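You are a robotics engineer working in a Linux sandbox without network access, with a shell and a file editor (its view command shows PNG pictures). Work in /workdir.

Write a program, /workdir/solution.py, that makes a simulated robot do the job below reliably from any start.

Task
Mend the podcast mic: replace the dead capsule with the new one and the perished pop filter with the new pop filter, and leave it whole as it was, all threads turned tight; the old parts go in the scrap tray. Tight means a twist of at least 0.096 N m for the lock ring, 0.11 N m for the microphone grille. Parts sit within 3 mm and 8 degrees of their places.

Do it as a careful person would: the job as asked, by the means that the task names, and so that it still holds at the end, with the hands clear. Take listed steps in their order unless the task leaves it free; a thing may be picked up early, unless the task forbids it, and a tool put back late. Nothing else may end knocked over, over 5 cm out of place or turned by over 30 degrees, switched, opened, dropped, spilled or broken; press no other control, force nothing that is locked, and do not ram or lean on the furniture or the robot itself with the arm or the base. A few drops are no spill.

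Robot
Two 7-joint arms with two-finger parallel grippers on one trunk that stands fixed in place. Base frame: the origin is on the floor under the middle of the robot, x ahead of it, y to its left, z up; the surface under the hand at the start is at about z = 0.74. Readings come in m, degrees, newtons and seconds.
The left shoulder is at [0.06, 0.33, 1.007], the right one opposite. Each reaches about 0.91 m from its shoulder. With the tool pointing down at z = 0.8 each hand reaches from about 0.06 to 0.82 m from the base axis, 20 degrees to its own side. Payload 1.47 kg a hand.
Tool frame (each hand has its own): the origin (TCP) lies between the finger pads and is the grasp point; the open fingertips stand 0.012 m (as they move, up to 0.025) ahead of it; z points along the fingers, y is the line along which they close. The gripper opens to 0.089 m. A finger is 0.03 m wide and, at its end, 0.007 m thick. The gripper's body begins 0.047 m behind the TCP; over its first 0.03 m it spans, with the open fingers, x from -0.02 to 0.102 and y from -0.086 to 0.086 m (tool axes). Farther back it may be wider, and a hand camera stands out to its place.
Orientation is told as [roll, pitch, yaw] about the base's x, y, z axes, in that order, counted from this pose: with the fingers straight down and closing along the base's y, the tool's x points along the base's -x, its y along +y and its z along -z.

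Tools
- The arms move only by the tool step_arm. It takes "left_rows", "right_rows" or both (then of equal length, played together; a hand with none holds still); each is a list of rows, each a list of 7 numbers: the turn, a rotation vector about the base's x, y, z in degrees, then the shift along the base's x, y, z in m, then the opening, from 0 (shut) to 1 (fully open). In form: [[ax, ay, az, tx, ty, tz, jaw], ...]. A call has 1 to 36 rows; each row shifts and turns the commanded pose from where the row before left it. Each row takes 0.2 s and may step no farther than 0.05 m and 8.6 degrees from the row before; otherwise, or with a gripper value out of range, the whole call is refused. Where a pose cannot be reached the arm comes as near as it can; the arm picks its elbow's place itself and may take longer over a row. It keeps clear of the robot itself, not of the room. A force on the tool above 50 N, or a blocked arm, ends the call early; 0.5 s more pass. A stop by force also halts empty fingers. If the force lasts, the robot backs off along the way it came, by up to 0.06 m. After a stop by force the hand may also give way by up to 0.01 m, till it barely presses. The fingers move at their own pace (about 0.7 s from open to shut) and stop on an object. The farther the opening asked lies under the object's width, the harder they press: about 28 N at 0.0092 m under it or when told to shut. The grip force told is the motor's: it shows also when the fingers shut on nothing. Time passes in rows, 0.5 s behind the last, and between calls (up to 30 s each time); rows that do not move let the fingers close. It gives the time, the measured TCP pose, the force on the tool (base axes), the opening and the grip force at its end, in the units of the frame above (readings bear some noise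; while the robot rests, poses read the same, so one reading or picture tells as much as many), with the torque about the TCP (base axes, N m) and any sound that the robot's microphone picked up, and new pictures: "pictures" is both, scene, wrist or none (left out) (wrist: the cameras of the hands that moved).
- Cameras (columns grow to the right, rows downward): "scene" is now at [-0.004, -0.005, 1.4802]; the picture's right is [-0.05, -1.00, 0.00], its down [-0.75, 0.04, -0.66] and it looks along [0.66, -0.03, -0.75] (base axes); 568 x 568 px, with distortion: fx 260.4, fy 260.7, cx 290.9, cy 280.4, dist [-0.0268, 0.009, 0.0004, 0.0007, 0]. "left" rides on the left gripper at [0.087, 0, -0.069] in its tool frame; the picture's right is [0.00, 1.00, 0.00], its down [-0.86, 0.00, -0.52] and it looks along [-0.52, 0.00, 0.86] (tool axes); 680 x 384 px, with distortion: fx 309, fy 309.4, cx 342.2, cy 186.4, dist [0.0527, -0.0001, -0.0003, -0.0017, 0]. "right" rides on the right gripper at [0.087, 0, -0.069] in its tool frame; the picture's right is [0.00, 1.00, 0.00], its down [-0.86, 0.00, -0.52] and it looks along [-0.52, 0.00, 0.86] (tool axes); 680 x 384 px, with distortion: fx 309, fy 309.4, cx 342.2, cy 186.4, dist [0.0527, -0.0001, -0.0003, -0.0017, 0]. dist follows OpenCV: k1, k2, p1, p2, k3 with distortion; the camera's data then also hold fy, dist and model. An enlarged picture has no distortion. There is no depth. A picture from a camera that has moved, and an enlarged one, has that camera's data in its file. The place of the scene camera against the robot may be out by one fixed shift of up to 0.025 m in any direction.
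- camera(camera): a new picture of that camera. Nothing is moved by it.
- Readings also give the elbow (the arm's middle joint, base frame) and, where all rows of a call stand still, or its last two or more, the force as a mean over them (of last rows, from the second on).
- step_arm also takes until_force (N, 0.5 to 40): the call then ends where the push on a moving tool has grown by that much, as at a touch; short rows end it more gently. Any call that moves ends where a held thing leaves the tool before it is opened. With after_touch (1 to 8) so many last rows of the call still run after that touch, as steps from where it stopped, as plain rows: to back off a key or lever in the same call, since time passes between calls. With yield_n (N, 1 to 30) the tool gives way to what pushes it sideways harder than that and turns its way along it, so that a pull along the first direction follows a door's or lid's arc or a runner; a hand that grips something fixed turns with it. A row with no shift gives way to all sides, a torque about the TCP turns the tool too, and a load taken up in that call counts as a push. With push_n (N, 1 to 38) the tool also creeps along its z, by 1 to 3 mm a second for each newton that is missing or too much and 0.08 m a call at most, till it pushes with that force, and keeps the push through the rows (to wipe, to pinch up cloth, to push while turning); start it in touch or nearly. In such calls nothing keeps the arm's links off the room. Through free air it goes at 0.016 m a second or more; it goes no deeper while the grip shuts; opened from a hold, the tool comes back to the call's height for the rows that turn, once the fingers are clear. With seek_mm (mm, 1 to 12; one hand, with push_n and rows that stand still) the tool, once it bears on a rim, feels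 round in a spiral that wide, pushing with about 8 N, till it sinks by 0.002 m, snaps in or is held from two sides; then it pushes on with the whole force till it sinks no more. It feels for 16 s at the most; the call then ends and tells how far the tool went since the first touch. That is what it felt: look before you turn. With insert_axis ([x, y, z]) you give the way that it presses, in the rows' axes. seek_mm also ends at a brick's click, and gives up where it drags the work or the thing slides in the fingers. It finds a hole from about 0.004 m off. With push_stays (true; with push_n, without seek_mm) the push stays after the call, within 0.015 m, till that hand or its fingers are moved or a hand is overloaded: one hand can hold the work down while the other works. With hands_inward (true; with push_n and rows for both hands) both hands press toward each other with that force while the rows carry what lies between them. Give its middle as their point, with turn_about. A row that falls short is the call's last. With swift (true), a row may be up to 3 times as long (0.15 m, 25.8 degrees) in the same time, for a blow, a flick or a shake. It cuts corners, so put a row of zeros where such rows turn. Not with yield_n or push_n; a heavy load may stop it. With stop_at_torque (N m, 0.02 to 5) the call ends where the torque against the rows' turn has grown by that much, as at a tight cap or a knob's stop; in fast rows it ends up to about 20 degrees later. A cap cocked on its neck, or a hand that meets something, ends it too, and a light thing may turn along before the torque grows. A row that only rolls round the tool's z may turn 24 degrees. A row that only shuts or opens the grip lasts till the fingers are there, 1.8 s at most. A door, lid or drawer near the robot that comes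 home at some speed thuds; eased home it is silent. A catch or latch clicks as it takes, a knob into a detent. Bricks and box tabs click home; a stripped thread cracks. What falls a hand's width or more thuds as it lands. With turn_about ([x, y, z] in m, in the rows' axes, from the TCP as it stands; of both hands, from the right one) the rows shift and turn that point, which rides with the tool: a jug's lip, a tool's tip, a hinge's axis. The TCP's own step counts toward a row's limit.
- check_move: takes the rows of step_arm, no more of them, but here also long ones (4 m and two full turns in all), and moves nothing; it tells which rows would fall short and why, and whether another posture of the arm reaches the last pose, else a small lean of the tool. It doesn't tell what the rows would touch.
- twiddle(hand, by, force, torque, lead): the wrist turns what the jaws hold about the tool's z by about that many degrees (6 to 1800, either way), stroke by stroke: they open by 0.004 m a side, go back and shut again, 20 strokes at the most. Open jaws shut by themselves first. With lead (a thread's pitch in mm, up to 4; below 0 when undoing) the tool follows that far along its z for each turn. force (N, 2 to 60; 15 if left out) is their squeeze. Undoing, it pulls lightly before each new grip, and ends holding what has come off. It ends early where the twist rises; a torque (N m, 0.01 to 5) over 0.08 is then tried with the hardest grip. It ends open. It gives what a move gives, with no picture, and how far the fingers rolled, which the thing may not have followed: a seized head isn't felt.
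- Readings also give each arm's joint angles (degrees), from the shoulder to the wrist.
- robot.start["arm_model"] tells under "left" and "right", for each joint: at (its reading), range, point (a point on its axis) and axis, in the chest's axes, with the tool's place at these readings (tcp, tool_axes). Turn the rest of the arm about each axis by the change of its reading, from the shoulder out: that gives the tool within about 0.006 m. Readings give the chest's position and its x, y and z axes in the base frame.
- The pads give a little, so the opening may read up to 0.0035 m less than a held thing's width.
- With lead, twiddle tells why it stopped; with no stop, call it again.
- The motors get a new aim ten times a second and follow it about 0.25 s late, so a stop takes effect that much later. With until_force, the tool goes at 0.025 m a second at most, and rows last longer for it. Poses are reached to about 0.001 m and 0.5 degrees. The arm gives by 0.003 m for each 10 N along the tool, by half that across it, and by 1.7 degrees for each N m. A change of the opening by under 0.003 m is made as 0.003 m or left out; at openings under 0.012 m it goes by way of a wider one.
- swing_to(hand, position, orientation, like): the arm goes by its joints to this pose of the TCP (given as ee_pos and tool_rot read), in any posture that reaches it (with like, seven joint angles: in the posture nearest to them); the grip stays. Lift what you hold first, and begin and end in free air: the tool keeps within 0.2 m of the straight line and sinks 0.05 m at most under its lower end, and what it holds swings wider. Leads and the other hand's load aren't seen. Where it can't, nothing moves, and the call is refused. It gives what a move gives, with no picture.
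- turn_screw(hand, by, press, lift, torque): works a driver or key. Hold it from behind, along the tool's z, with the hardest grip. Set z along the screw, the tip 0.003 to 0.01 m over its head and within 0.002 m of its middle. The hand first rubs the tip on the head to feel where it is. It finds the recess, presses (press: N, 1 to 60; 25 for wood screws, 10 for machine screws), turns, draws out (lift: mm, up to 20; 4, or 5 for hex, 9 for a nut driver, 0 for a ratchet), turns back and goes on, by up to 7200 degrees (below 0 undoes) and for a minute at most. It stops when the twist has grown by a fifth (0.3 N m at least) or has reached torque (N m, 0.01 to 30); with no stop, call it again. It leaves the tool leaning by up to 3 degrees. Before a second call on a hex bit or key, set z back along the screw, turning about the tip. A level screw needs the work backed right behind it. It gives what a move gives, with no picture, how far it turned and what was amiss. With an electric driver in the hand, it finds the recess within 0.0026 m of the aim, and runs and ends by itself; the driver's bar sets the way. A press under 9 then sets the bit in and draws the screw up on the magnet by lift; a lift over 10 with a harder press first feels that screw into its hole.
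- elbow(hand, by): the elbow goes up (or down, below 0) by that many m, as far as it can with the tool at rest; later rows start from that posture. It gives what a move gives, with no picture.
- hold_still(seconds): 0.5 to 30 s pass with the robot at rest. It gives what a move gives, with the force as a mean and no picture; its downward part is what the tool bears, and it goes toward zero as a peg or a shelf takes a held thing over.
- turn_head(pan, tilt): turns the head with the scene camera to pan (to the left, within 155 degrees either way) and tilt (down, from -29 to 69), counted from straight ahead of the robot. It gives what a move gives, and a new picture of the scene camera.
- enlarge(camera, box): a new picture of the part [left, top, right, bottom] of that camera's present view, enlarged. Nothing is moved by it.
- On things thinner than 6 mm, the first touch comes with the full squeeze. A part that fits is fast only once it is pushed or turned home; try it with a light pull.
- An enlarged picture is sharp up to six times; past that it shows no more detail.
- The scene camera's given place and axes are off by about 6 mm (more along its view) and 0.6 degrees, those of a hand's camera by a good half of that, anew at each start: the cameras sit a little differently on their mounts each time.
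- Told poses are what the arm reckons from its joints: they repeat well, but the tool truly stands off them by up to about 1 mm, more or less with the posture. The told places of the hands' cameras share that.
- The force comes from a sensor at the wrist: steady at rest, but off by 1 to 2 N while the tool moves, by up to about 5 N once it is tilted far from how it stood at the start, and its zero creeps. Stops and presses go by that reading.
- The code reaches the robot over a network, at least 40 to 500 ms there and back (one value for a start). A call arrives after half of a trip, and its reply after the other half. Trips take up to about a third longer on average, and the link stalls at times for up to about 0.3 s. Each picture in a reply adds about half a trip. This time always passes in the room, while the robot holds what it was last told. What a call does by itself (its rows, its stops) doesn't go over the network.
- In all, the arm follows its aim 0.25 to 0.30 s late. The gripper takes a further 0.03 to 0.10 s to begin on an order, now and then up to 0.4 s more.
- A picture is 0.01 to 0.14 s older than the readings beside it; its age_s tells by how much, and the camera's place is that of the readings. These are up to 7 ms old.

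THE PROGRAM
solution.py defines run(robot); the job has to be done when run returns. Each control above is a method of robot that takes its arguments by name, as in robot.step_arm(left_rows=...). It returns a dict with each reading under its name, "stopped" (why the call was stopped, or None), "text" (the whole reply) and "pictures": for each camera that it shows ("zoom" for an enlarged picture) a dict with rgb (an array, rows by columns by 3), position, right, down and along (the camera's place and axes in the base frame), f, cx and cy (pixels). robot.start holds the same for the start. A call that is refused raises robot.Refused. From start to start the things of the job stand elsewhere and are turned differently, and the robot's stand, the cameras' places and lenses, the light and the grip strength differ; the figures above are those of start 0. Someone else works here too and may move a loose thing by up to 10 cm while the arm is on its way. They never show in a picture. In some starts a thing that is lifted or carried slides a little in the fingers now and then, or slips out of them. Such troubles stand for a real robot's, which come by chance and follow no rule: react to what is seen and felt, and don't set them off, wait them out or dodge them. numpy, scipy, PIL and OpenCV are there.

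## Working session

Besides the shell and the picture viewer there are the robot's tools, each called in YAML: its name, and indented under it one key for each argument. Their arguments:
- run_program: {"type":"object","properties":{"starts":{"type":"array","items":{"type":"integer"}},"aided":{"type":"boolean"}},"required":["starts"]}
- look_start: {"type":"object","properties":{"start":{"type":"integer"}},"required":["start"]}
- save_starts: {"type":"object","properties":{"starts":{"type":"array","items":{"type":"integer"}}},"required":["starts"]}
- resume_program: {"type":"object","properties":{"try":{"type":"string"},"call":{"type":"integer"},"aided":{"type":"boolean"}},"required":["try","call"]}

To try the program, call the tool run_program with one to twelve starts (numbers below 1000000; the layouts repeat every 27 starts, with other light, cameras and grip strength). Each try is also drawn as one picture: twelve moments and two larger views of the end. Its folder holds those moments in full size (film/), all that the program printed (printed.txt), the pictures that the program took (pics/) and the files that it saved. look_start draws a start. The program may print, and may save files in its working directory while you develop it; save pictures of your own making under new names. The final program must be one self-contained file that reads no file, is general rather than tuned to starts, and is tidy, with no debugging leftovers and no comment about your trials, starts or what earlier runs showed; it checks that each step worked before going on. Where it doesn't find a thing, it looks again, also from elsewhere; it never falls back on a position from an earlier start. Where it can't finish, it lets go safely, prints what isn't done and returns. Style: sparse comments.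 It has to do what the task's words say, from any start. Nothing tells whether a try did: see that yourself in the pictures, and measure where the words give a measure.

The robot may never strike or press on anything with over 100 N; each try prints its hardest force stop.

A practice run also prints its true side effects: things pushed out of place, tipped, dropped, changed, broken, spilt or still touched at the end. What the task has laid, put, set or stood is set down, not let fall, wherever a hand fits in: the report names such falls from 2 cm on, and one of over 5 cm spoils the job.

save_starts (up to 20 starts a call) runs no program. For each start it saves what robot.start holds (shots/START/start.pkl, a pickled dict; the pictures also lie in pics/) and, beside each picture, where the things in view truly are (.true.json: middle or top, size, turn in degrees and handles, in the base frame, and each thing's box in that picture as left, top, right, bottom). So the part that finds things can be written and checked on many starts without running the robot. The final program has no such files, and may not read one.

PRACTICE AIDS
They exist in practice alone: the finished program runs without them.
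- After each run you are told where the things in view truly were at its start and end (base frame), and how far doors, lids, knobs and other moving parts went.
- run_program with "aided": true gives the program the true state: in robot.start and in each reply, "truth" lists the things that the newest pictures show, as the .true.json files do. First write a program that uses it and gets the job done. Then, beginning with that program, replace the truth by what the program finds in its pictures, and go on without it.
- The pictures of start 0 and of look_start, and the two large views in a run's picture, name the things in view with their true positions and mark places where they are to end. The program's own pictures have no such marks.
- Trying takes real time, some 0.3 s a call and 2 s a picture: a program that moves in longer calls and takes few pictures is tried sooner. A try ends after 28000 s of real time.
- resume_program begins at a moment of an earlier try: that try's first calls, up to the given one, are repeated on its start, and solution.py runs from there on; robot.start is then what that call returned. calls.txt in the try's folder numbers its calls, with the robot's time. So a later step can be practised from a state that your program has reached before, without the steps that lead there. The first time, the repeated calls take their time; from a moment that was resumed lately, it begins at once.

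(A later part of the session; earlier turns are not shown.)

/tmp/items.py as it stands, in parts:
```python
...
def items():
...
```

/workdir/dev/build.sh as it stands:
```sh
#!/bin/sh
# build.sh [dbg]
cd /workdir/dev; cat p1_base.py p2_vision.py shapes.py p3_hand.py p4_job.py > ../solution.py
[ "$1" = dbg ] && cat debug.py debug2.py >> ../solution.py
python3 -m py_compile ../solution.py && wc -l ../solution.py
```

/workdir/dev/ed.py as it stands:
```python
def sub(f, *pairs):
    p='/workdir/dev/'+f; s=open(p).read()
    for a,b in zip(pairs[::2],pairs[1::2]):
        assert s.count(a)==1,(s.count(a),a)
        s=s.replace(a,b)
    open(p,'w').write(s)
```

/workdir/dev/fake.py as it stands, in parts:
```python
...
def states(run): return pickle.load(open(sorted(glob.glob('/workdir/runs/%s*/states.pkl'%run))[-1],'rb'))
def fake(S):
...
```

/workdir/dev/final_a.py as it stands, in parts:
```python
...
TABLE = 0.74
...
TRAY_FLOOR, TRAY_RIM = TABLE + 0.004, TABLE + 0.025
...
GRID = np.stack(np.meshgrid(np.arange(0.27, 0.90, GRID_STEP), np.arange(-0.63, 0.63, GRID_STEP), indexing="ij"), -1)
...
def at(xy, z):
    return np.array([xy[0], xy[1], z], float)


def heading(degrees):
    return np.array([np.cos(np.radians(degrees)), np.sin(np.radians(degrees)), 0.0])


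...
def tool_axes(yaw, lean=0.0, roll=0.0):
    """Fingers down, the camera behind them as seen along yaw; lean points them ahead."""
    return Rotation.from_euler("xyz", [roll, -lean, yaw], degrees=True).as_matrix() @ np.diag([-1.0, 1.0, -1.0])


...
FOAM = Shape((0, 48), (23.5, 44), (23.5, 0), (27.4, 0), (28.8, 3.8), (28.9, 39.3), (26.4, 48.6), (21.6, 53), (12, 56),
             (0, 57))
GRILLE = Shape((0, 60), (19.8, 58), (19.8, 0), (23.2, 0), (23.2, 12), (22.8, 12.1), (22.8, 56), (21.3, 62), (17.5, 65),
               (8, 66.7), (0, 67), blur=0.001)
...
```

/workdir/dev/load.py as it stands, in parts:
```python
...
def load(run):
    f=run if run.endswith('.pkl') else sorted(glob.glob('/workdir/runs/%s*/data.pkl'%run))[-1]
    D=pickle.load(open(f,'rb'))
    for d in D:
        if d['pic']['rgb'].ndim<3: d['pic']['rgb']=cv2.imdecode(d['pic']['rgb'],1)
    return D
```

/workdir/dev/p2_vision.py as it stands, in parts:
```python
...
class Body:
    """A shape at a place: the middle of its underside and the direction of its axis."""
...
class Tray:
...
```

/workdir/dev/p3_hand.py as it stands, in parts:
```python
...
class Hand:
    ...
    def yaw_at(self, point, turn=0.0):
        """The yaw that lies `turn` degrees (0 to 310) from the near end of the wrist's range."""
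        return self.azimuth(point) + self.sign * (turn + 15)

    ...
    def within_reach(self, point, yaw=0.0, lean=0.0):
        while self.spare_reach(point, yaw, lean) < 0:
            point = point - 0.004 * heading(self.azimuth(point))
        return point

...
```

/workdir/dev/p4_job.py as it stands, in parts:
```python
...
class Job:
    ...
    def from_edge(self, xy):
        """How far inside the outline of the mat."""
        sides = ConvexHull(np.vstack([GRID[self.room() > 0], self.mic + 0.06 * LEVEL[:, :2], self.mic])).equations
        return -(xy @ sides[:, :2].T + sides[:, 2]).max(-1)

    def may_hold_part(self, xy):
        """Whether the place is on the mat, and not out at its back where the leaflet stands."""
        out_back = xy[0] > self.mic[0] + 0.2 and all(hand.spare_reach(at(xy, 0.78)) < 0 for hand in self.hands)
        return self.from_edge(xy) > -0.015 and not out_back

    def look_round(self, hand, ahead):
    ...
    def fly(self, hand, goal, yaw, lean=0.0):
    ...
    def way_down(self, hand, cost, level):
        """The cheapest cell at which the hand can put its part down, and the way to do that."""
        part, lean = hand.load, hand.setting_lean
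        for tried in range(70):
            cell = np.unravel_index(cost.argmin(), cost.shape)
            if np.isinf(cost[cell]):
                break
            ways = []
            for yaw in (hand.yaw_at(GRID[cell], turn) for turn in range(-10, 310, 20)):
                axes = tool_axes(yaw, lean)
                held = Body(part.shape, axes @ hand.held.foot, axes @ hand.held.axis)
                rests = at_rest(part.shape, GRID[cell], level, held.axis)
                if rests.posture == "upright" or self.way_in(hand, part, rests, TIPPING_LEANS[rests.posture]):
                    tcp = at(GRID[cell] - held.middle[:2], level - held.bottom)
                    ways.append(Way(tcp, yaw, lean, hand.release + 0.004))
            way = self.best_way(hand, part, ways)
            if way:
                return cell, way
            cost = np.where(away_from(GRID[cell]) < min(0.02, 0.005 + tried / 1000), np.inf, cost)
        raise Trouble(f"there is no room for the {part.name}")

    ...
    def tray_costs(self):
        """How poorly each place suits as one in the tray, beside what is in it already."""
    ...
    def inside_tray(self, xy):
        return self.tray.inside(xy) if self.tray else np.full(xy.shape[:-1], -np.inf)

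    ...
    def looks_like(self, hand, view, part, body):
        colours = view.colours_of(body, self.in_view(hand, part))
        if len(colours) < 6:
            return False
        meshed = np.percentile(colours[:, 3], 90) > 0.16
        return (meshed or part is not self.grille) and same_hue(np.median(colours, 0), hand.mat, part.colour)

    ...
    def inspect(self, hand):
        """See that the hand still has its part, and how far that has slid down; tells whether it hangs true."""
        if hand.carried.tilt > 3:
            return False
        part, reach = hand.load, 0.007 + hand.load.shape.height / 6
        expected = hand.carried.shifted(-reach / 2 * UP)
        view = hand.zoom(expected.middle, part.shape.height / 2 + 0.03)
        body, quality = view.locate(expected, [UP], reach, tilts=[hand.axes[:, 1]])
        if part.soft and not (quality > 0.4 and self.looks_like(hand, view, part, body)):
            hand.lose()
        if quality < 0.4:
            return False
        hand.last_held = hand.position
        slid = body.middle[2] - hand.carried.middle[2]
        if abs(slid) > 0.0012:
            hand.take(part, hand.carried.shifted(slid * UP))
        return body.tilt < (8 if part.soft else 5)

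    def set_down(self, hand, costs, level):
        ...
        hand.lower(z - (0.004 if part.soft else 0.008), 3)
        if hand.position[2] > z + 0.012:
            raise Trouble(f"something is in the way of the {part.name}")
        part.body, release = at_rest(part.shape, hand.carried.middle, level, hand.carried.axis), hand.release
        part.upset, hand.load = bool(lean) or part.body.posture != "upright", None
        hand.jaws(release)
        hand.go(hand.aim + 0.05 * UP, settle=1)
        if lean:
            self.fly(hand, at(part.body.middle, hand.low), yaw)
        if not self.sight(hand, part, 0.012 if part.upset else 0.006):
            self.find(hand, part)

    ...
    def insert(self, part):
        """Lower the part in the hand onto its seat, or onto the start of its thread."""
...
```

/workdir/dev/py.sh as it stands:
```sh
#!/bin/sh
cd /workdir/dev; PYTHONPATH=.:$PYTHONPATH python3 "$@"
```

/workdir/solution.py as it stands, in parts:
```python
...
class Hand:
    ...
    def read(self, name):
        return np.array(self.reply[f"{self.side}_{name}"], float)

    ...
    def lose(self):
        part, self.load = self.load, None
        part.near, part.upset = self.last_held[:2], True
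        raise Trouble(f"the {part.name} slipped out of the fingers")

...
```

```bash
cd /workdir; for r in runs/06[2-9]* runs/070*; do [ -f $r/log.txt ] || continue; awk -v r=$r '/^# INSPECT (new pop|perished|foam)|^# !! inspect/ {print r, last, substr($0,1,70)} /step_arm/ {match($0,/jaw[0-9.]+/); j=substr($0,RSTART,RLENGTH); match($0,/gap[0-9.]+ g[-0-9.]+/); last=j" "substr($0,RSTART,RLENGTH)}' $r/log.txt; done | sed 's/runs\///' | awk '{print $1,$2,$3,$4,$6,$7,$8,$9,$10,$11}' | sort -k2,2 -k4,4 | head -150
```

```text
062_start16 jaw0.0346 gap0.034 g0.0 !! inspect raised the perished pop
063_start17 jaw0.0346 gap0.0344 g0.0 INSPECT perished pop filter True held
064_start9 jaw0.0346 gap0.0343 g0.0 !! inspect raised the perished pop
065_start9 jaw0.0346 gap0.0343 g0.0 !! inspect raised the perished pop
063_start17 jaw0.0346 gap0.0344 g0.1 INSPECT perished pop filter True held
065_start1 jaw0.0346 gap0.0344 g0.1 !! inspect raised the new pop
065_start9 jaw0.0346 gap0.0354 g0.1 INSPECT perished pop filter True held
070_start23 jaw0.0346 gap0.0352 g0.1 INSPECT new pop filter True held
063_start19 jaw0.0346 gap0.0352 g0.2 INSPECT perished pop filter True held
065_start6 jaw0.0346 gap0.0353 g0.2 INSPECT new pop filter True held
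062_start16 jaw0.0346 gap0.0344 g0.3 INSPECT perished pop filter True held
063_start17 jaw0.0346 gap0.0348 g0.3 INSPECT new pop filter True held
064_start1 jaw0.0346 gap0.0351 g0.3 INSPECT perished pop filter True held
062_start15 jaw0.0346 gap0.0344 g0.4 INSPECT perished pop filter True held
062_start15 jaw0.0346 gap0.0348 g0.4 INSPECT new pop filter True held
062_start17 jaw0.0346 gap0.0348 g0.4 INSPECT perished pop filter True held
062_start17 jaw0.0346 gap0.0352 g0.4 INSPECT perished pop filter True held
063_start17 jaw0.0346 gap0.0344 g0.4 INSPECT perished pop filter True held
063_start18 jaw0.0346 gap0.0349 g0.4 INSPECT perished pop filter True held
064_start1 jaw0.0346 gap0.0351 g0.4 INSPECT perished pop filter True held
064_start6 jaw0.0346 gap0.035 g0.4 INSPECT perished pop filter True held
065_start1 jaw0.0346 gap0.0349 g0.4 INSPECT new pop filter True held
065_start1 jaw0.0346 gap0.0351 g0.4 INSPECT perished pop filter True held
065_start1 jaw0.0346 gap0.0351 g0.4 INSPECT perished pop filter True held
065_start6 jaw0.0346 gap0.035 g0.4 INSPECT new pop filter True held
062_start15 jaw0.0346 gap0.0344 g0.5 INSPECT perished pop filter True held
063_start19 jaw0.0346 gap0.0348 g0.5 INSPECT perished pop filter True held
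064_start6 jaw0.0346 gap0.035 g0.5 INSPECT perished pop filter True held
064_start9 jaw0.0346 gap0.0347 g0.5 INSPECT perished pop filter True held
069_start23 jaw0.0346 gap0.0348 g0.5 INSPECT new pop filter True held
062_start16 jaw0.0346 gap0.0344 g0.6 INSPECT perished pop filter True held
062_start19 jaw0.0346 gap0.0352 g0.6 INSPECT perished pop filter True held
063_start18 jaw0.0346 gap0.0349 g0.6 INSPECT perished pop filter True held
063_start19 jaw0.0346 gap0.0352 g0.6 INSPECT perished pop filter True held
065_start9 jaw0.0346 gap0.0343 g0.6 INSPECT perished pop filter True held
069_start23 jaw0.0346 gap0.0344 g0.6 INSPECT perished pop filter True held
062_start19 jaw0.0346 gap0.0352 g0.7 INSPECT perished pop filter True held
069_start23 jaw0.0346 gap0.0344 g0.7 INSPECT perished pop filter True held
062_start16 jaw0.0346 gap0.0352 g0.8 INSPECT new pop filter True held
063_start18 jaw0.0346 gap0.0353 g0.8 INSPECT new pop filter True held
065_start6 jaw0.0346 gap0.0346 g0.8 INSPECT perished pop filter True held
065_start6 jaw0.0346 gap0.0353 g0.8 INSPECT new pop filter True held
067_start19 jaw0.0346 gap0.0344 g0.8 INSPECT new pop filter False held
062_start16 jaw0.0346 gap0.0329 g0.9 INSPECT new pop filter True held
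063_start19 jaw0.0346 gap0.0344 g0.9 INSPECT new pop filter True held
067_start19 jaw0.0346 gap0.0344 g0.9 INSPECT new pop filter False held
067_start19 jaw0.0346 gap0.0352 g0.9 INSPECT new pop filter False held
067_start19 jaw0.0346 gap0.0356 g0.9 INSPECT new pop filter True held
062_start17 jaw0.0346 gap0.0348 g1.0 INSPECT perished pop filter True held
063_start18 jaw0.0346 gap0.0357 g1.0 INSPECT perished pop filter True held
065_start6 jaw0.0346 gap0.035 g1.0 INSPECT perished pop filter True held
065_start6 jaw0.0346 gap0.0353 g1.0 INSPECT new pop filter True held
070_start23 jaw0.0346 gap0.0352 g1.0 !! inspect raised the new pop
065_start1 jaw0.0346 gap0.0356 g1.2 INSPECT new pop filter True held
069_start23 jaw0.0346 gap0.0332 g1.2 INSPECT new pop filter True held
062_start15 jaw0.0346 gap0.0355 g1.3 INSPECT new pop filter True held
062_start16 jaw0.0346 gap0.0329 g1.3 INSPECT new pop filter True held
070_start23 jaw0.0346 gap0.0352 g1.3 INSPECT new pop filter True held
065_start6 jaw0.0346 gap0.0353 g1.4 INSPECT new pop filter True held
067_start19 jaw0.0346 gap0.0352 g1.4 INSPECT new pop filter False held
062_start16 jaw0.0346 gap0.0352 g1.6 INSPECT perished pop filter True held
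065_start9 jaw0.0346 gap0.0347 g1.6 INSPECT new pop filter True held
069_start23 jaw0.0346 gap0.034 g3.1 !! inspect raised the new pop
062_start16 jaw0.0346 gap0.034 g3.4 INSPECT new pop filter True held
065_start6 jaw0.0550 gap0.0551 g0.1 INSPECT foam windshield False held [-10.6,
065_start1 jaw0.0554 gap0.0552 g0.0 !! inspect raised the foam windshield
065_start9 jaw0.0554 gap0.0551 g0.0 !! inspect raised the foam windshield
065_start9 jaw0.0554 gap0.0551 g0.0 INSPECT foam windshield False held [-16.0,
065_start6 jaw0.0554 gap0.0551 g0.1 INSPECT foam windshield False held [-22.1,
065_start6 jaw0.0554 gap0.0555 g0.1 !! inspect raised the foam windshield
065_start9 jaw0.0554 gap0.0547 g0.1 !! inspect raised the foam windshield
065_start9 jaw0.0554 gap0.0558 g0.1 !! inspect raised the foam windshield
065_start9 jaw0.0554 gap0.0558 g0.1 !! inspect raised the foam windshield
065_start9 jaw0.0554 gap0.0558 g0.1 !! inspect raised the foam windshield
065_start9 jaw0.0554 gap0.0561 g0.2 !! inspect raised the foam windshield
063_start19 jaw0.0554 gap0.0552 g0.4 INSPECT foam windshield True held [0.0,
065_start1 jaw0.0554 gap0.0552 g0.4 INSPECT foam windshield True held [0.1,
062_start16 jaw0.0554 gap0.0557 g0.5 INSPECT foam windshield True held [0.1,
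065_start9 jaw0.0554 gap0.0558 g0.5 INSPECT foam windshield True held [-0.1,
064_start6 jaw0.0554 gap0.0555 g0.6 INSPECT foam windshield True held [0.1,
064_start6 jaw0.0554 gap0.0555 g0.6 INSPECT foam windshield True held [0.1,
065_start1 jaw0.0554 gap0.0552 g0.6 !! inspect raised the foam windshield
062_start16 jaw0.0554 gap0.0557 g0.7 INSPECT foam windshield True held [0.3,
062_start18 jaw0.0554 gap0.0556 g0.7 INSPECT foam windshield True held [-0.0,
065_start1 jaw0.0554 gap0.0556 g0.7 INSPECT foam windshield True held [0.0,
065_start1 jaw0.0554 gap0.056 g0.7 INSPECT foam windshield True held [-0.2,
062_start17 jaw0.0554 gap0.0555 g0.8 INSPECT foam windshield True held [0.0,
063_start17 jaw0.0554 gap0.0555 g0.8 INSPECT foam windshield True held [0.0,
065_start1 jaw0.0554 gap0.0556 g0.8 INSPECT foam windshield False held [0.0,
069_start23 jaw0.0554 gap0.0556 g0.8 INSPECT foam windshield True held [-0.1,
062_start19 jaw0.0554 gap0.0552 g0.9 INSPECT foam windshield True held [0.1,
065_start6 jaw0.0554 gap0.0551 g0.9 INSPECT foam windshield True held [0.1,
065_start6 jaw0.0554 gap0.0555 g0.9 INSPECT foam windshield True held [0.1,
062_start15 jaw0.0554 gap0.0553 g1.0 INSPECT foam windshield True held [0.1,
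062_start18 jaw0.0554 gap0.0556 g1.0 INSPECT foam windshield True held [-0.0,
062_start18 jaw0.0554 gap0.0556 g1.0 INSPECT foam windshield True held [0.0,
063_start17 jaw0.0554 gap0.0555 g1.0 INSPECT foam windshield True held [0.0,
063_start19 jaw0.0554 gap0.0556 g1.0 INSPECT foam windshield True held [-0.0,
064_start1 jaw0.0554 gap0.0556 g1.0 INSPECT foam windshield False held [0.1,
062_start18 jaw0.0554 gap0.0556 g1.1 INSPECT foam windshield True held [-0.0,
063_start19 jaw0.0554 gap0.0556 g1.1 INSPECT foam windshield True held [0.0,
064_start1 jaw0.0554 gap0.0552 g1.1 INSPECT foam windshield True held [0.1,
065_start1 jaw0.0554 gap0.0556 g1.1 INSPECT foam windshield True held [0.0,
065_start6 jaw0.0554 gap0.0551 g1.1 INSPECT foam windshield True held [0.2,
065_start9 jaw0.0554 gap0.0547 g1.1 INSPECT foam windshield False held [0.0,
063_start18 jaw0.0554 gap0.0556 g1.2 INSPECT foam windshield True held [0.0,
065_start1 jaw0.0554 gap0.0556 g1.2 INSPECT foam windshield True held [0.1,
065_start9 jaw0.0554 gap0.0547 g1.2 INSPECT foam windshield True held [0.0,
065_start9 jaw0.0554 gap0.0558 g1.2 INSPECT foam windshield True held [0.1,
069_start23 jaw0.0554 gap0.0556 g1.2 INSPECT foam windshield True held [-0.1,
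062_start18 jaw0.0554 gap0.0556 g1.3 INSPECT foam windshield True held [-0.0,
065_start1 jaw0.0554 gap0.0556 g1.3 INSPECT foam windshield True held [0.0,
065_start9 jaw0.0554 gap0.0558 g1.3 INSPECT foam windshield True held [0.1,
070_start23 jaw0.0554 gap0.0556 g1.3 INSPECT foam windshield True held [-0.3,
062_start19 jaw0.0554 gap0.0552 g1.4 INSPECT foam windshield True held [0.1,
063_start18 jaw0.0554 gap0.0556 g1.4 INSPECT foam windshield True held [0.0,
064_start9 jaw0.0554 gap0.0558 g1.4 INSPECT foam windshield True held [0.0,
064_start9 jaw0.0554 gap0.0558 g1.4 INSPECT foam windshield True held [0.0,
065_start1 jaw0.0554 gap0.056 g1.4 INSPECT foam windshield True held [-0.3,
062_start15 jaw0.0554 gap0.0557 g1.5 INSPECT foam windshield True held [0.7,
062_start16 jaw0.0554 gap0.0553 g1.5 INSPECT foam windshield True held [0.1,
063_start18 jaw0.0554 gap0.0561 g1.5 INSPECT foam windshield True held [0.5,
065_start1 jaw0.0554 gap0.056 g1.5 INSPECT foam windshield True held [-0.1,
062_start15 jaw0.0554 gap0.0553 g1.6 INSPECT foam windshield True held [0.1,
062_start18 jaw0.0554 gap0.0556 g1.6 INSPECT foam windshield True held [-0.0,
062_start18 jaw0.0554 gap0.0556 g1.6 INSPECT foam windshield True held [-0.0,
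065_start1 jaw0.0554 gap0.0556 g1.6 INSPECT foam windshield True held [-0.1,
063_start17 jaw0.0554 gap0.0559 g1.7 INSPECT foam windshield True held [0.3,
062_start17 jaw0.0554 gap0.0555 g1.9 INSPECT foam windshield True held [0.0,
```

```bash
cd /workdir/dev; cat > /tmp/e.py <<'EOF'
from ed import sub
sub('p4_job.py', '''        if part.soft and not (quality > 0.4 and self.looks_like(hand, view, part, body)):
            hand.lose()
        if quality < 0.4:
            return False
''', '''        if quality < 0.4 or part.soft and not self.looks_like(hand, view, part, body):
            if part.soft and hand.read("gripper_force") < 0.35:
                hand.lose()
            return False
''')
EOF
./py.sh /tmp/e.py && ./build.sh && awk 'length>120' ../solution.py; wc -l ../solution.py; tail -15 ../solution.py; python3 -m pyflakes ../solution.py 2>&1 | head; cp ../solution.py final_b.py
```

```text
1525 ../solution.py
1525 ../solution.py
                + [(f"scrap the {part.name}", self.scrap, part) for part in (self.old_capsule, self.old_filter)]
                + [(f"fit the {part.name}", self.put_on, part) for part in on])


def run(robot):
    job = Job(robot)
    steps = job.steps()
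    try:
        while steps:
            job.attempt(*steps[0][1:])
            steps.pop(0)
        print("The mic is mended.")
    except Trouble:
        print("Not done: " + "; ".join(step[0] for step in steps))
    job.finish()
python3.13: No module named pyflakes
```

run_program:
  starts: [24,25,26]

```text
start 24: the program ran to its end; ended at 674 s after 391 calls; force stops 0; side effects: none; picture: runs/071_start24/film.png
truly, at the start (base frame, m): podcast mic middle [0.56, -0.03, 0.795], turned -41.0 degrees; new capsule middle [0.614, -0.298, 0.765], turned 1.0 degrees; new pop filter middle [0.563, -0.333, 0.755], turned -114.0 degrees; foam windshield middle [0.56, -0.03, 0.875], turned -41.0 degrees; microphone grille middle [0.56, -0.03, 0.86], turned -41.0 degrees; scrap top [0.631, 0.202, 0.744], turned -63.0 degrees
truly, at the end (base frame, m): podcast mic middle [0.56, -0.03, 0.795], turned -41.0 degrees; foam windshield middle [0.559, -0.03, 0.875], turned -35.0 degrees; lock ring middle [0.56, -0.03, 0.855], turned 87.0 degrees; microphone grille middle [0.56, -0.03, 0.86], turned 57.0 degrees; dead capsule middle [0.617, 0.221, 0.763], turned -14.0 degrees; perished pop filter middle [0.645, 0.179, 0.753], turned -97.0 degrees; scrap top [0.631, 0.202, 0.744], turned -63.0 degrees; spares board middle [0.616, -0.33, 0.745], turned -87.0 degrees; scrap tray middle [0.631, 0.202, 0.752], turned -63.0 degrees; red tour t-shirt middle [0.6, 0.651, 0.781], its own corners (two of the hem, then the upper outer ends) [[0.464, 0.695, 0.742], [0.6, 0.669, 0.741], [0.514, 0.574, 0.743], [0.53, 0.729, 0.741]], the middle of its top edge [0.739, 0.642, 0.749], 13% lying open
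The mic is mended.

start 25: the program ran to its end; ended at 644 s after 394 calls; force stops 0; side effects: none; picture: runs/071_start25/film.png
truly, at the start (base frame, m): podcast mic middle [0.634, 0.008, 0.795], turned -47.0 degrees; new capsule middle [0.677, -0.174, 0.765], turned 5.0 degrees; new pop filter middle [0.618, -0.23, 0.755], turned -67.0 degrees; foam windshield middle [0.634, 0.008, 0.875], turned -47.0 degrees; microphone grille middle [0.634, 0.008, 0.86], turned -47.0 degrees; scrap top [0.562, 0.261, 0.744], turned -69.0 degrees; scrap tray middle [0.562, 0.261, 0.752], turned -69.0 degrees; spares board middle [0.609, -0.287, 0.745], turned -100.0 degrees
truly, at the end (base frame, m): podcast mic middle [0.634, 0.008, 0.795], turned -47.0 degrees; damping ring middle [0.635, 0.008, 0.857], turned -48.0 degrees; foam windshield middle [0.635, 0.008, 0.875], turned 12.0 degrees; microphone grille middle [0.634, 0.008, 0.86], turned 148.0 degrees; dead capsule middle [0.555, 0.285, 0.763], turned 68.0 degrees; perished pop filter middle [0.57, 0.24, 0.753], turned 62.0 degrees; scrap top [0.562, 0.261, 0.744], turned -69.0 degrees; scrap tray middle [0.562, 0.261, 0.752], turned -69.0 degrees; spares board middle [0.609, -0.287, 0.745], turned -100.0 degrees
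The mic is mended.

start 26: the program ran to its end; ended at 594 s after 334 calls; force stops 0; side effects: none; picture: runs/071_start26/film.png
truly, at the start (base frame, m): podcast mic middle [0.681, 0.027, 0.795], turned -57.0 degrees; new capsule middle [0.786, -0.259, 0.765], turned 118.0 degrees; new pop filter middle [0.726, -0.273, 0.755], turned -98.0 degrees; foam windshield middle [0.681, 0.027, 0.875], turned -57.0 degrees; microphone grille middle [0.681, 0.027, 0.86], turned -57.0 degrees; scrap top [0.801, 0.285, 0.744], turned -81.0 degrees
truly, at the end (base frame, m): podcast mic middle [0.681, 0.027, 0.795], turned -57.0 degrees; new capsule middle [0.786, -0.259, 0.765], turned 118.0 degrees; damping ring middle [0.675, 0.365, 0.744], turned -17.0 degrees; resonator cap middle [0.614, -0.097, 0.745], turned -58.0 degrees; new pop filter middle [0.726, -0.273, 0.755], turned -98.0 degrees; foam windshield middle [0.687, 0.174, 0.768], turned -36.0 degrees; lock ring middle [0.596, 0.141, 0.75], turned 153.0 degrees; microphone grille middle [0.675, 0.276, 0.773], turned 167.0 degrees; dead capsule middle [0.56, 0.093, 0.759], turned -45.0 degrees; perished pop filter middle [0.768, 0.305, 0.753], turned -22.0 degrees; scrap top [0.801, 0.285, 0.744], turned -81.0 degrees
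Trouble: there is no room for the dead capsule
Trouble: there is no room for the dead capsule
Trouble: there is no room for the dead capsule
Trouble: there is no room for the dead capsule
Trouble: there is no room for the dead capsule
Trouble: there is no room for the dead capsule
Trouble: there is no room for the dead capsule
Trouble: there is no room for the dead capsule
Trouble: there is no room for the dead capsule
Not done: scrap the dead capsule; scrap the perished pop filter; fit the new capsule; fit the damping ring; fit the lock ring; fit the resonator cap; fit the new pop filter; fit the grille; fit the foam windshield
```

View /workdir/runs/071_start26/film.png

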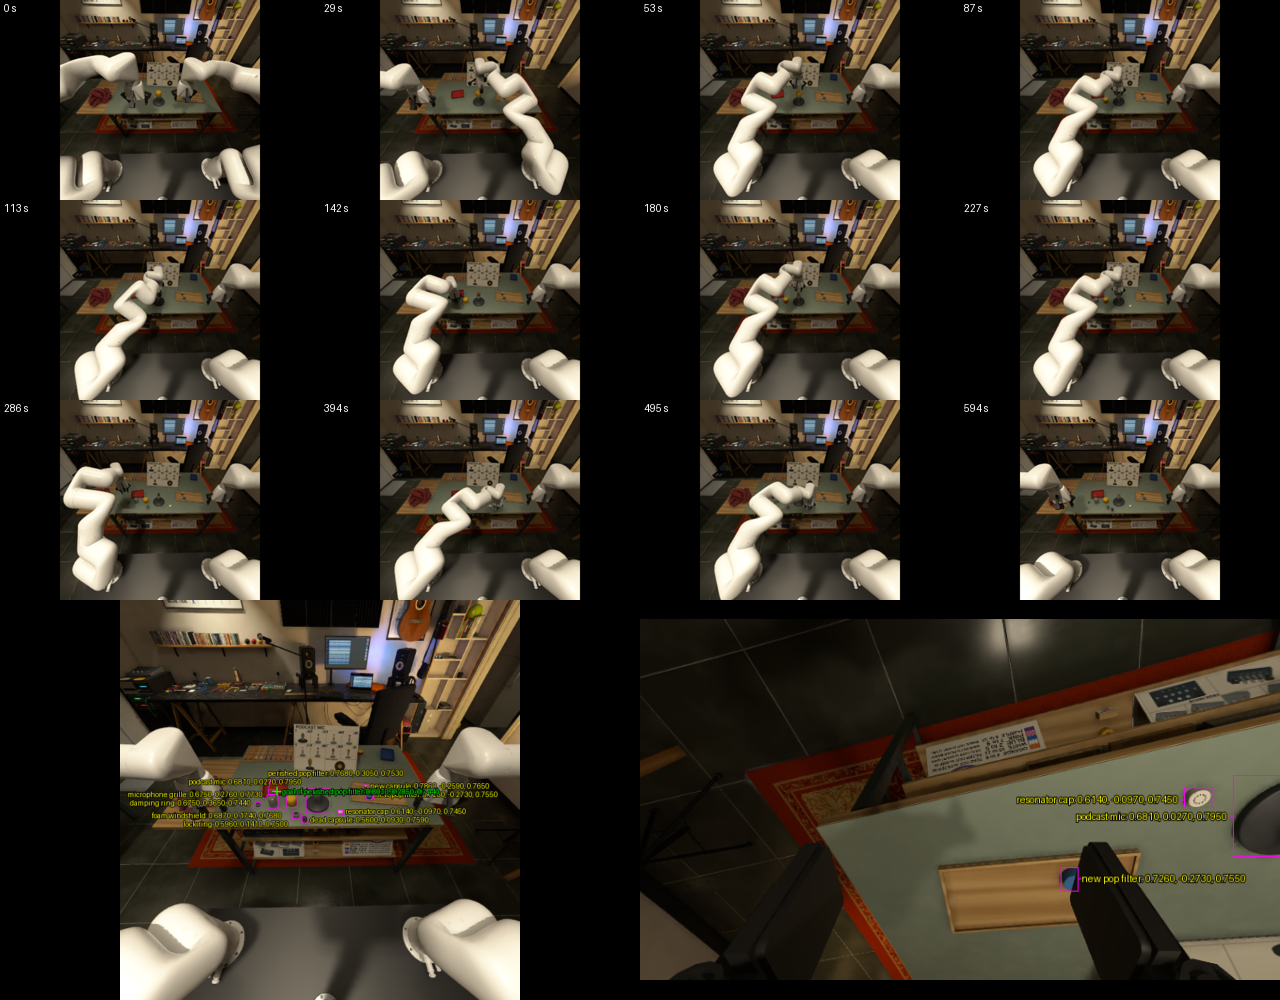

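```bash
cd /workdir; ls runs/071_start26/pics | wc -l; grep -h "scrap top" -r runs/*/printed.txt 2>/dev/null | head -3; ls shots | head -40; cat dev/res.py; cat dev/exp.sh; cat dev/fake.py | head -60
```

```text
210
0
1
10
11
12
13
14
15
16
17
18
19
2
3
4
5
6
7
8
9
"""res.py RUN CALL : append a resume harness (state saved at that call) to solution.py"""
import sys,glob,pickle,zlib,base64
S=pickle.load(open(sorted(glob.glob('/workdir/runs/%s*/states.pkl'%sys.argv[1]))[-1],'rb'))
if len(sys.argv)<3: print({k:v[:2] for k,v in S.items()}); sys.exit()
s=S[int(sys.argv[2])]
open('/workdir/solution.py','a').write('''
import zlib as _z, base64 as _64
_STEP, _ARGS, _S = _pickle.loads(_z.decompress(_64.b64decode(%r)))
_steps = Job.steps
def _rsteps(j):
    P = {p.name: p for p in j.parts}; B = lambda p, b: b and Body(p.shape, np.array(b[0]), np.array(b[1]))
    j.mic = np.array(_S['mic']); j.tray = _S['tray'] and Tray(np.array(_S['tray'][1]), np.array(_S['tray'][2]), _S['tray'][0]); j.worker = j.left if _S['worker'] == 'left' else j.right
    j.free = np.unpackbits(np.frombuffer(_S['free'], np.uint8))[:j.free.size].reshape(j.free.shape) > 0
    j.stack = [P[n] for n in _S['stack']]
    for n, (b, near) in _S['parts'].items(): P[n].body = B(P[n], b); P[n].near = None if near is None else np.array(near)
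    for h, d in zip(j.hands, _S['hands']):
        h.correction = np.array(d['correction']); h.mat = np.array(d['mat']); h.resting = d['resting']; h.opening = d['opening']
        h.load = d['load'] and P[d['load']]; h.held = B(h.load, d['held']); h.last_held = h.position; h.held_gap = h.gap
    steps = _steps(j); i = [(s[1].__name__, [p.name for p in s[2:]]) for s in steps].index((_STEP, _ARGS))
    return steps[i:i + %d]
Job.steps = _rsteps
'''%(base64.b64encode(zlib.compress(pickle.dumps(s))).decode(), int(sys.argv[3]) if len(sys.argv)>3 else 99))
print(s[:2])
#!/bin/sh
# exp.sh RUN CALL <<EOF defining exp(j) : resume state + experiment instead of the steps
cd /workdir/dev; ./build.sh dbg; ./py.sh res.py $1 $2
cat >> ../solution.py <<'E2'
def shots(j, part, tag):
    """pictures of a part from several sides and heights"""
    hand = max(j.hands, key=lambda h: h.spare_reach(part.body.middle)); m = part.body.middle
    for z, turn, reach in ((1.0, 0, .015), (0.83, 20, .012), (0.83, 110, .012), (0.83, 220, .012)):
        j.travel(hand, hand.within_reach(at(m, z)), hand.yaw_at(m, turn))
        if z > .99: hand.look(); SPY.data[-1]['tag'] = 'wide ' + tag + ' ' + part.name
        hand.zoom(m, max(part.shape.radius, part.shape.height / 2) + reach + 0.008)
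        SPY.data[-1].update(tag='shot ' + tag + ' ' + part.name, body=_b2(part.body))
    SPY.note('SHOT', tag, part.name, _truth(part) and [_truth(part)[k] for k in ('centre', 'tilt', 'yaw')])
def _xsteps(j):
    _rsteps(j); exp(j); return []
Job.steps = _xsteps
E2
cat >> ../solution.py; python3 -m py_compile ../solution.py
import sys,glob,pickle
src=''.join(open('/workdir/dev/%s.py'%f).read() for f in ('p1_base','p2_vision','shapes','p3_hand','p4_job'))
exec(src)
def states(run): return pickle.load(open(sorted(glob.glob('/workdir/runs/%s*/states.pkl'%run))[-1],'rb'))
def fake(S):
    j=Job.__new__(Job); j.hands=[]; j.failures=[]
    for side in SHOULDER:
        h=Hand.__new__(Hand); h.side=side; h.sign=1 if side=='left' else -1; h.load=None; j.hands.append(h)
    j.left,j.right=j.hands; j.parts=parts()
    (j.foam, j.grille, j.old_filter, j.cap, j.lock, j.damper, j.old_capsule, j.new_capsule, j.new_filter) = j.parts
    j.mic=np.array(S['mic']); j.tray=Tray(np.array(S['tray'][1]),np.array(S['tray'][2]),S['tray'][0]); j.worker=j.left if S['worker']=='left' else j.right
    j.free=np.unpackbits(np.frombuffer(S['free'],np.uint8))[:GRID[...,0].size].reshape(GRID.shape[:2])>0
    P={p.name:p for p in j.parts}; j.stack=[P[n] for n in S['stack']]
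    for n,(b,near) in S['parts'].items(): P[n].body=b and Body(P[n].shape,np.array(b[0]),np.array(b[1]))
    return j
```

```bash
cd /workdir; python3 - <<'EOF'
import json,glob
for s in range(20):
    for f in glob.glob('shots/%d/pics/*scene*.true.json'%s)+glob.glob('shots/%d/*scene*.true.json'%s):
        d=json.load(open(f)); th=d['things'] if isinstance(d,dict) else d
        print(s,[(t['name'][:9],t.get('centre',t.get('middle',t.get('top')))[:2]) for t in th if t['name'] in('scrap','podcast mic','new capsule','new pop filter')])
EOF
```

```text
0 [('podcast m', [0.661, -0.014]), ('new capsu', [0.551, -0.198]), ('new pop f', [0.596, -0.252]), ('scrap', [0.673, 0.18])]
1 [('podcast m', [0.619, 0.098]), ('new capsu', [0.586, -0.088]), ('new pop f', [0.535, -0.211]), ('scrap', [0.531, 0.336])]
2 [('podcast m', [0.642, 0.101]), ('new capsu', [0.646, -0.104]), ('new pop f', [0.726, -0.131]), ('scrap', [0.637, 0.364])]
3 [('podcast m', [0.612, 0.037]), ('new capsu', [0.493, -0.273]), ('new pop f', [0.557, -0.251]), ('scrap', [0.478, 0.249])]
4 [('podcast m', [0.617, 0.027]), ('new capsu', [0.57, -0.252]), ('new pop f', [0.658, -0.184]), ('scrap', [0.613, 0.298])]
5 [('podcast m', [0.494, 0.044]), ('new capsu', [0.498, -0.336]), ('new pop f', [0.562, -0.25]), ('scrap', [0.521, 0.276])]
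6 [('podcast m', [0.637, 0.098]), ('new capsu', [0.755, -0.024]), ('new pop f', [0.77, -0.167]), ('scrap', [0.666, 0.359])]
7 [('podcast m', [0.55, -0.037]), ('new capsu', [0.541, -0.384]), ('new pop f', [0.63, -0.312]), ('scrap', [0.563, 0.213])]
8 [('podcast m', [0.652, -0.097]), ('new capsu', [0.708, -0.337]), ('new pop f', [0.643, -0.436]), ('scrap', [0.697, 0.13])]
9 [('podcast m', [0.574, -0.108]), ('new capsu', [0.698, -0.253]), ('new pop f', [0.656, -0.349]), ('scrap', [0.655, 0.189])]
10 [('podcast m', [0.602, 0.061]), ('new capsu', [0.723, -0.149]), ('new pop f', [0.62, -0.315]), ('scrap', [0.638, 0.321])]
11 [('podcast m', [0.591, 0.016]), ('new capsu', [0.608, -0.216]), ('new pop f', [0.549, -0.224]), ('scrap', [0.642, 0.258])]
12 [('podcast m', [0.48, -0.022]), ('new capsu', [0.582, -0.273]), ('new pop f', [0.612, -0.206]), ('scrap', [0.557, 0.282])]
13 [('podcast m', [0.585, -0.075]), ('new capsu', [0.732, -0.259]), ('new pop f', [0.628, -0.243]), ('scrap', [0.67, 0.227])]
14 [('podcast m', [0.658, 0.016]), ('new capsu', [0.624, -0.26]), ('new pop f', [0.549, -0.44]), ('scrap', [0.642, 0.219])]
15 [('podcast m', [0.643, 0.018]), ('new capsu', [0.796, -0.171]), ('new pop f', [0.743, -0.204]), ('scrap', [0.744, 0.24])]
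16 [('podcast m', [0.525, -0.063]), ('new capsu', [0.527, -0.282]), ('new pop f', [0.481, -0.398]), ('scrap', [0.542, 0.228])]
17 [('podcast m', [0.675, -0.074]), ('new capsu', [0.589, -0.396]), ('new pop f', [0.592, -0.305]), ('scrap', [0.718, 0.164])]
18 [('podcast m', [0.567, -0.109]), ('new capsu', [0.616, -0.231]), ('new pop f', [0.625, -0.373]), ('scrap', [0.532, 0.153])]
19 [('podcast m', [0.566, 0.013]), ('new capsu', [0.609, -0.253]), ('new pop f', [0.554, -0.353]), ('scrap', [0.544, 0.274])]
```

```bash
cd /workdir/dev; cat > /tmp/e.py <<'EOF'
from ed import sub
sub('p4_job.py', '''        part, lean = hand.load, hand.setting_lean
        for tried in range(70):
''', '''        part, leans = hand.load, [hand.setting_lean]
        if level == TRAY_FLOOR:
            leans += [8.0, 15.0]  # to reach farther; so little tilted, a part rights itself
        for tried in range(70):
''', '''            for yaw in (hand.yaw_at(GRID[cell], turn) for turn in range(-10, 310, 20)):
                axes = tool_axes(yaw, lean)
''', '''            for yaw, lean in product([hand.yaw_at(GRID[cell], turn) for turn in range(-10, 310, 20)], leans):
                axes = tool_axes(yaw, lean)
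''', '''            self.fly(hand, at(part.body.middle, hand.low), yaw)
''', '''            self.fly(hand, hand.within_reach(at(part.body.middle, hand.low)), yaw)
''', '''        """Whether the place is on the mat, and not out at its back where the leaflet stands."""
''', '''        """Whether the place is in the tray or on the mat, and not out at its back where the leaflet stands."""
''', '''        return self.from_edge(xy) > -0.015 and not out_back
''', '''        return self.inside_tray(xy) > 0 or self.from_edge(xy) > -0.015 and not out_back
''', '''                + [(f"scrap the {part.name}", self.scrap, part) for part in (self.old_capsule, self.old_filter)]
                + [(f"fit the {part.name}", self.put_on, part) for part in on])
''', '''                + [(f"fit the {part.name}", self.put_on, part) for part in on]
                + [(f"scrap the {part.name}", self.scrap, part) for part in (self.old_capsule, self.old_filter)])
''')
EOF
./py.sh /tmp/e.py && cat > /tmp/t.py <<'EOF'
import sys; sys.path.insert(0,'/workdir/dev')
from fake import *
import time
S=states('069'); k=sorted(S)[1]; print({a:b[:2] for a,b in S.items()})
for mid,ang in (((.70,.2),-81),((.744,.24),-70),((.801,.285),-81),((.83,.3),-70),((.86,.28),-90),((.82,.12),-100),((.88,.3),-80)):
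  for lane in (0,1):
    j=fake(S[k][2]); j.mic=np.array([.681,.027]); j.tray=Tray(np.array(mid),heading(ang)[:2],.01); j.stack=[]
    j.free[:]=True
    for p in j.parts: p.body=None
    if lane:
        j.grille.body=Body(GRILLE,at(np.array(mid)-[.126,.009],TABLE)); j.foam.body=Body(FOAM,at(np.array(mid)-[.114,.11],TABLE))
    h=j.left; out=[]
    for p in (j.old_filter,j.old_capsule):
        h.load=p; h.held=Body(p.shape,np.array([0,0,p.hold]),np.array([0,0,-1.])); h.reply={'left_finger_gap':p.width}
        t=time.time()
        try:
            cell,way=j.way_down(h,j.tray_costs(),TRAY_FLOOR); p.body=Body(p.shape,at(GRID[cell],TRAY_FLOOR))
            out.append('%s in%.3f yaw%.0f lean%.0f %.1fs'%(np.round(GRID[cell],3),j.inside_tray(GRID[cell]),way.yaw,way.lean,time.time()-t))
        except Trouble as e: out.append('NONE %.1fs'%(time.time()-t))
    print(mid,lane,out)
EOF
./py.sh /tmp/t.py
```

```text
{2: ('get_ready', []), 29: ('take_off', ['foam windshield']), 46: ('take_off', ['grille']), 100: ('take_off', ['perished pop filter']), 119: ('take_off', ['resonator cap']), 135: ('take_off', ['lock ring']), 168: ('take_off', ['damping ring']), 184: ('take_off', ['dead capsule']), 200: ('put_on', ['new capsule']), 239: ('put_on', ['damping ring']), 256: ('put_on', ['lock ring']), 298: ('put_on', ['resonator cap']), 318: ('put_on', ['new pop filter'])}
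(0.7, 0.2) 0 ['[0.696 0.225] in0.050 yaw76 lean0 0.1s', '[0.705 0.177] in0.052 yaw92 lean0 0.1s']
(0.7, 0.2) 1 ['[0.696 0.225] in0.050 yaw76 lean0 0.1s', '[0.705 0.177] in0.052 yaw92 lean0 0.1s']
(0.744, 0.24) 0 ['[0.753 0.216] in0.049 yaw96 lean0 0.1s', '[0.735 0.264] in0.049 yaw79 lean0 0.1s']
(0.744, 0.24) 1 ['[0.753 0.216] in0.049 yaw96 lean0 0.1s', '[0.735 0.264] in0.049 yaw79 lean0 0.1s']
(0.801, 0.285) 0 ['[0.768 0.3  ] in0.030 yaw3 lean0 0.4s', '[0.777 0.258] in0.032 yaw19 lean8 0.2s']
(0.801, 0.285) 1 ['[0.768 0.3  ] in0.030 yaw3 lean0 0.4s', '[0.777 0.258] in0.032 yaw19 lean8 0.2s']
(0.83, 0.3) 0 ['[0.792 0.315] in0.029 yaw24 lean15 0.4s', '[0.804 0.273] in0.026 yaw21 lean8 0.1s']
(0.83, 0.3) 1 ['NONE 1.3s', '[0.795 0.324] in0.035 yaw25 lean8 0.3s']
(0.86, 0.28) 0 ['[0.834 0.297] in0.034 yaw3 lean15 0.3s', '[0.825 0.255] in0.025 yaw-1 lean15 0.0s']
(0.86, 0.28) 1 ['NONE 1.2s', '[0.825 0.288] in0.025 yaw2 lean15 0.3s']
(0.82, 0.12) 0 ['[0.792 0.15 ] in0.027 yaw-9 lean8 0.3s', '[0.783 0.108] in0.026 yaw-12 lean15 0.1s']
(0.82, 0.12) 1 ['NONE 1.2s', '[0.792 0.162] in0.025 yaw-8 lean15 0.1s']
(0.88, 0.3) 0 ['NONE 1.0s', 'NONE 1.0s']
(0.88, 0.3) 1 ['NONE 0.5s', 'NONE 0.6s']
```

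```bash
cd /workdir/dev; ./build.sh && awk 'length>120' ../solution.py; ./build.sh dbg
```

```text
1527 ../solution.py
1645 ../solution.py
```

run_program:
  starts: [26,17]
  aided: true

```text
start 26: the program ran to its end; ended at 635 s after 274 calls; force stops 0; side effects: none; picture: runs/072_start26/film.png
truly, at the start (base frame, m): podcast mic middle [0.681, 0.027, 0.795], turned -57.0 degrees; new capsule middle [0.786, -0.259, 0.765], turned 118.0 degrees; new pop filter middle [0.726, -0.273, 0.755], turned -98.0 degrees; foam windshield middle [0.681, 0.027, 0.875], turned -57.0 degrees; microphone grille middle [0.681, 0.027, 0.86], turned -57.0 degrees; scrap top [0.801, 0.285, 0.744], turned -81.0 degrees
truly, at the end (base frame, m): podcast mic middle [0.681, 0.027, 0.795], turned -57.0 degrees; new capsule middle [0.786, -0.259, 0.765], turned 118.0 degrees; new pop filter middle [0.726, -0.273, 0.755], turned -98.0 degrees; foam windshield middle [0.687, 0.174, 0.768], turned -36.0 degrees; lock ring middle [0.681, 0.027, 0.855], turned -56.0 degrees; microphone grille middle [0.672, 0.276, 0.773], turned 167.0 degrees; perished pop filter middle [0.681, 0.028, 0.874], turned -57.0 degrees; scrap top [0.801, 0.285, 0.744], turned -81.0 degrees
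Trouble: the perished pop filter is not in view
Trouble: the perished pop filter is not in view
Trouble: the perished pop filter is not in view
Trouble: the perished pop filter is not in view
Trouble: the fingers did not get hold of the resonator cap
Trouble: the fingers did not get hold of the resonator cap
Trouble: the fingers did not get hold of the resonator cap
Trouble: the fingers did not get hold of the resonator cap
Trouble: the fingers did not get hold of the resonator cap
Trouble: the fingers did not get hold of the resonator cap
Trouble: the fingers did not get hold of the resonator cap
Trouble: the fingers did not get hold of the resonator cap
Not done: take off the resonator cap; take off the lock ring; take off the damping ring; take off the dead capsule; fit the new capsule; fit the damping ring; fit the lock ring; fit the resonator cap; fit the new pop filter; fit the grille; fit the foam windshield; scrap the dead capsule; scrap the perished pop filter
t 635 calls 275 cpu 292

start 17: the program ran to its end; ended at 1222 s after 377 calls; force stops 0; side effects: none; picture: runs/072_start17/film.png
truly, at the start (base frame, m): podcast mic middle [0.675, -0.074, 0.795], turned -47.0 degrees; new capsule middle [0.589, -0.396, 0.765], turned 101.0 degrees; new pop filter middle [0.592, -0.305, 0.755], turned 11.0 degrees; foam windshield middle [0.675, -0.074, 0.875], turned -47.0 degrees; microphone grille middle [0.675, -0.074, 0.86], turned -47.0 degrees; scrap top [0.718, 0.164, 0.744], turned -105.0 degrees; spares board middle [0.646, -0.376, 0.745], turned -87.0 degrees; scrap tray middle [0.718, 0.164, 0.752], turned -105.0 degrees
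truly, at the end (base frame, m): podcast mic middle [0.675, -0.074, 0.795], turned -47.0 degrees; new capsule middle [0.589, -0.396, 0.765], turned 101.0 degrees; damping ring middle [0.676, -0.074, 0.857], turned -47.0 degrees; resonator cap middle [0.573, 0.144, 0.745], turned -36.0 degrees; new pop filter middle [0.592, -0.305, 0.755], turned 11.0 degrees; foam windshield middle [0.597, 0.055, 0.768], turned -43.0 degrees; lock ring middle [0.72, -0.472, 0.766], turned -52.0 degrees; microphone grille middle [0.555, -0.144, 0.773], turned 79.0 degrees; dead capsule middle [0.675, -0.074, 0.855], turned -47.0 degrees; perished pop filter middle [0.543, -0.026, 0.749], turned -46.0 degrees; scrap top [0.718, 0.164, 0.744], turned -105.0 degrees; spares board middle [0.646, -0.376, 0.745], turned -87.0 degrees; red tour t-shirt middle [0.65, 0.601, 0.781], its own corners (two of the hem, then the upper outer ends) [[0.514, 0.645, 0.742], [0.65, 0.619, 0.741], [0.564, 0.524, 0.743], [0.58, 0.68, 0.741]], the middle of its top edge [0.789, 0.592, 0.749], 13% lying open
Trouble: the mic is not where it was seen
Trouble: the lock ring slipped out of the fingers
Trouble: the lock ring is not in view
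Trouble: the lock ring is not in view
Trouble: the lock ring is not in view
Trouble: the lock ring is not in view
Trouble: the lock ring is not in view
Trouble: the lock ring is not in view
Trouble: the lock ring is not in view
Not done: take off the lock ring; take off the damping ring; take off the dead capsule; fit the new capsule; fit the damping ring; fit the lock ring; fit the resonator cap; fit the new pop filter; fit the grille; fit the foam windshield; scrap the dead capsule; scrap the perished pop filter
t 1221 calls 378 cpu 725
```

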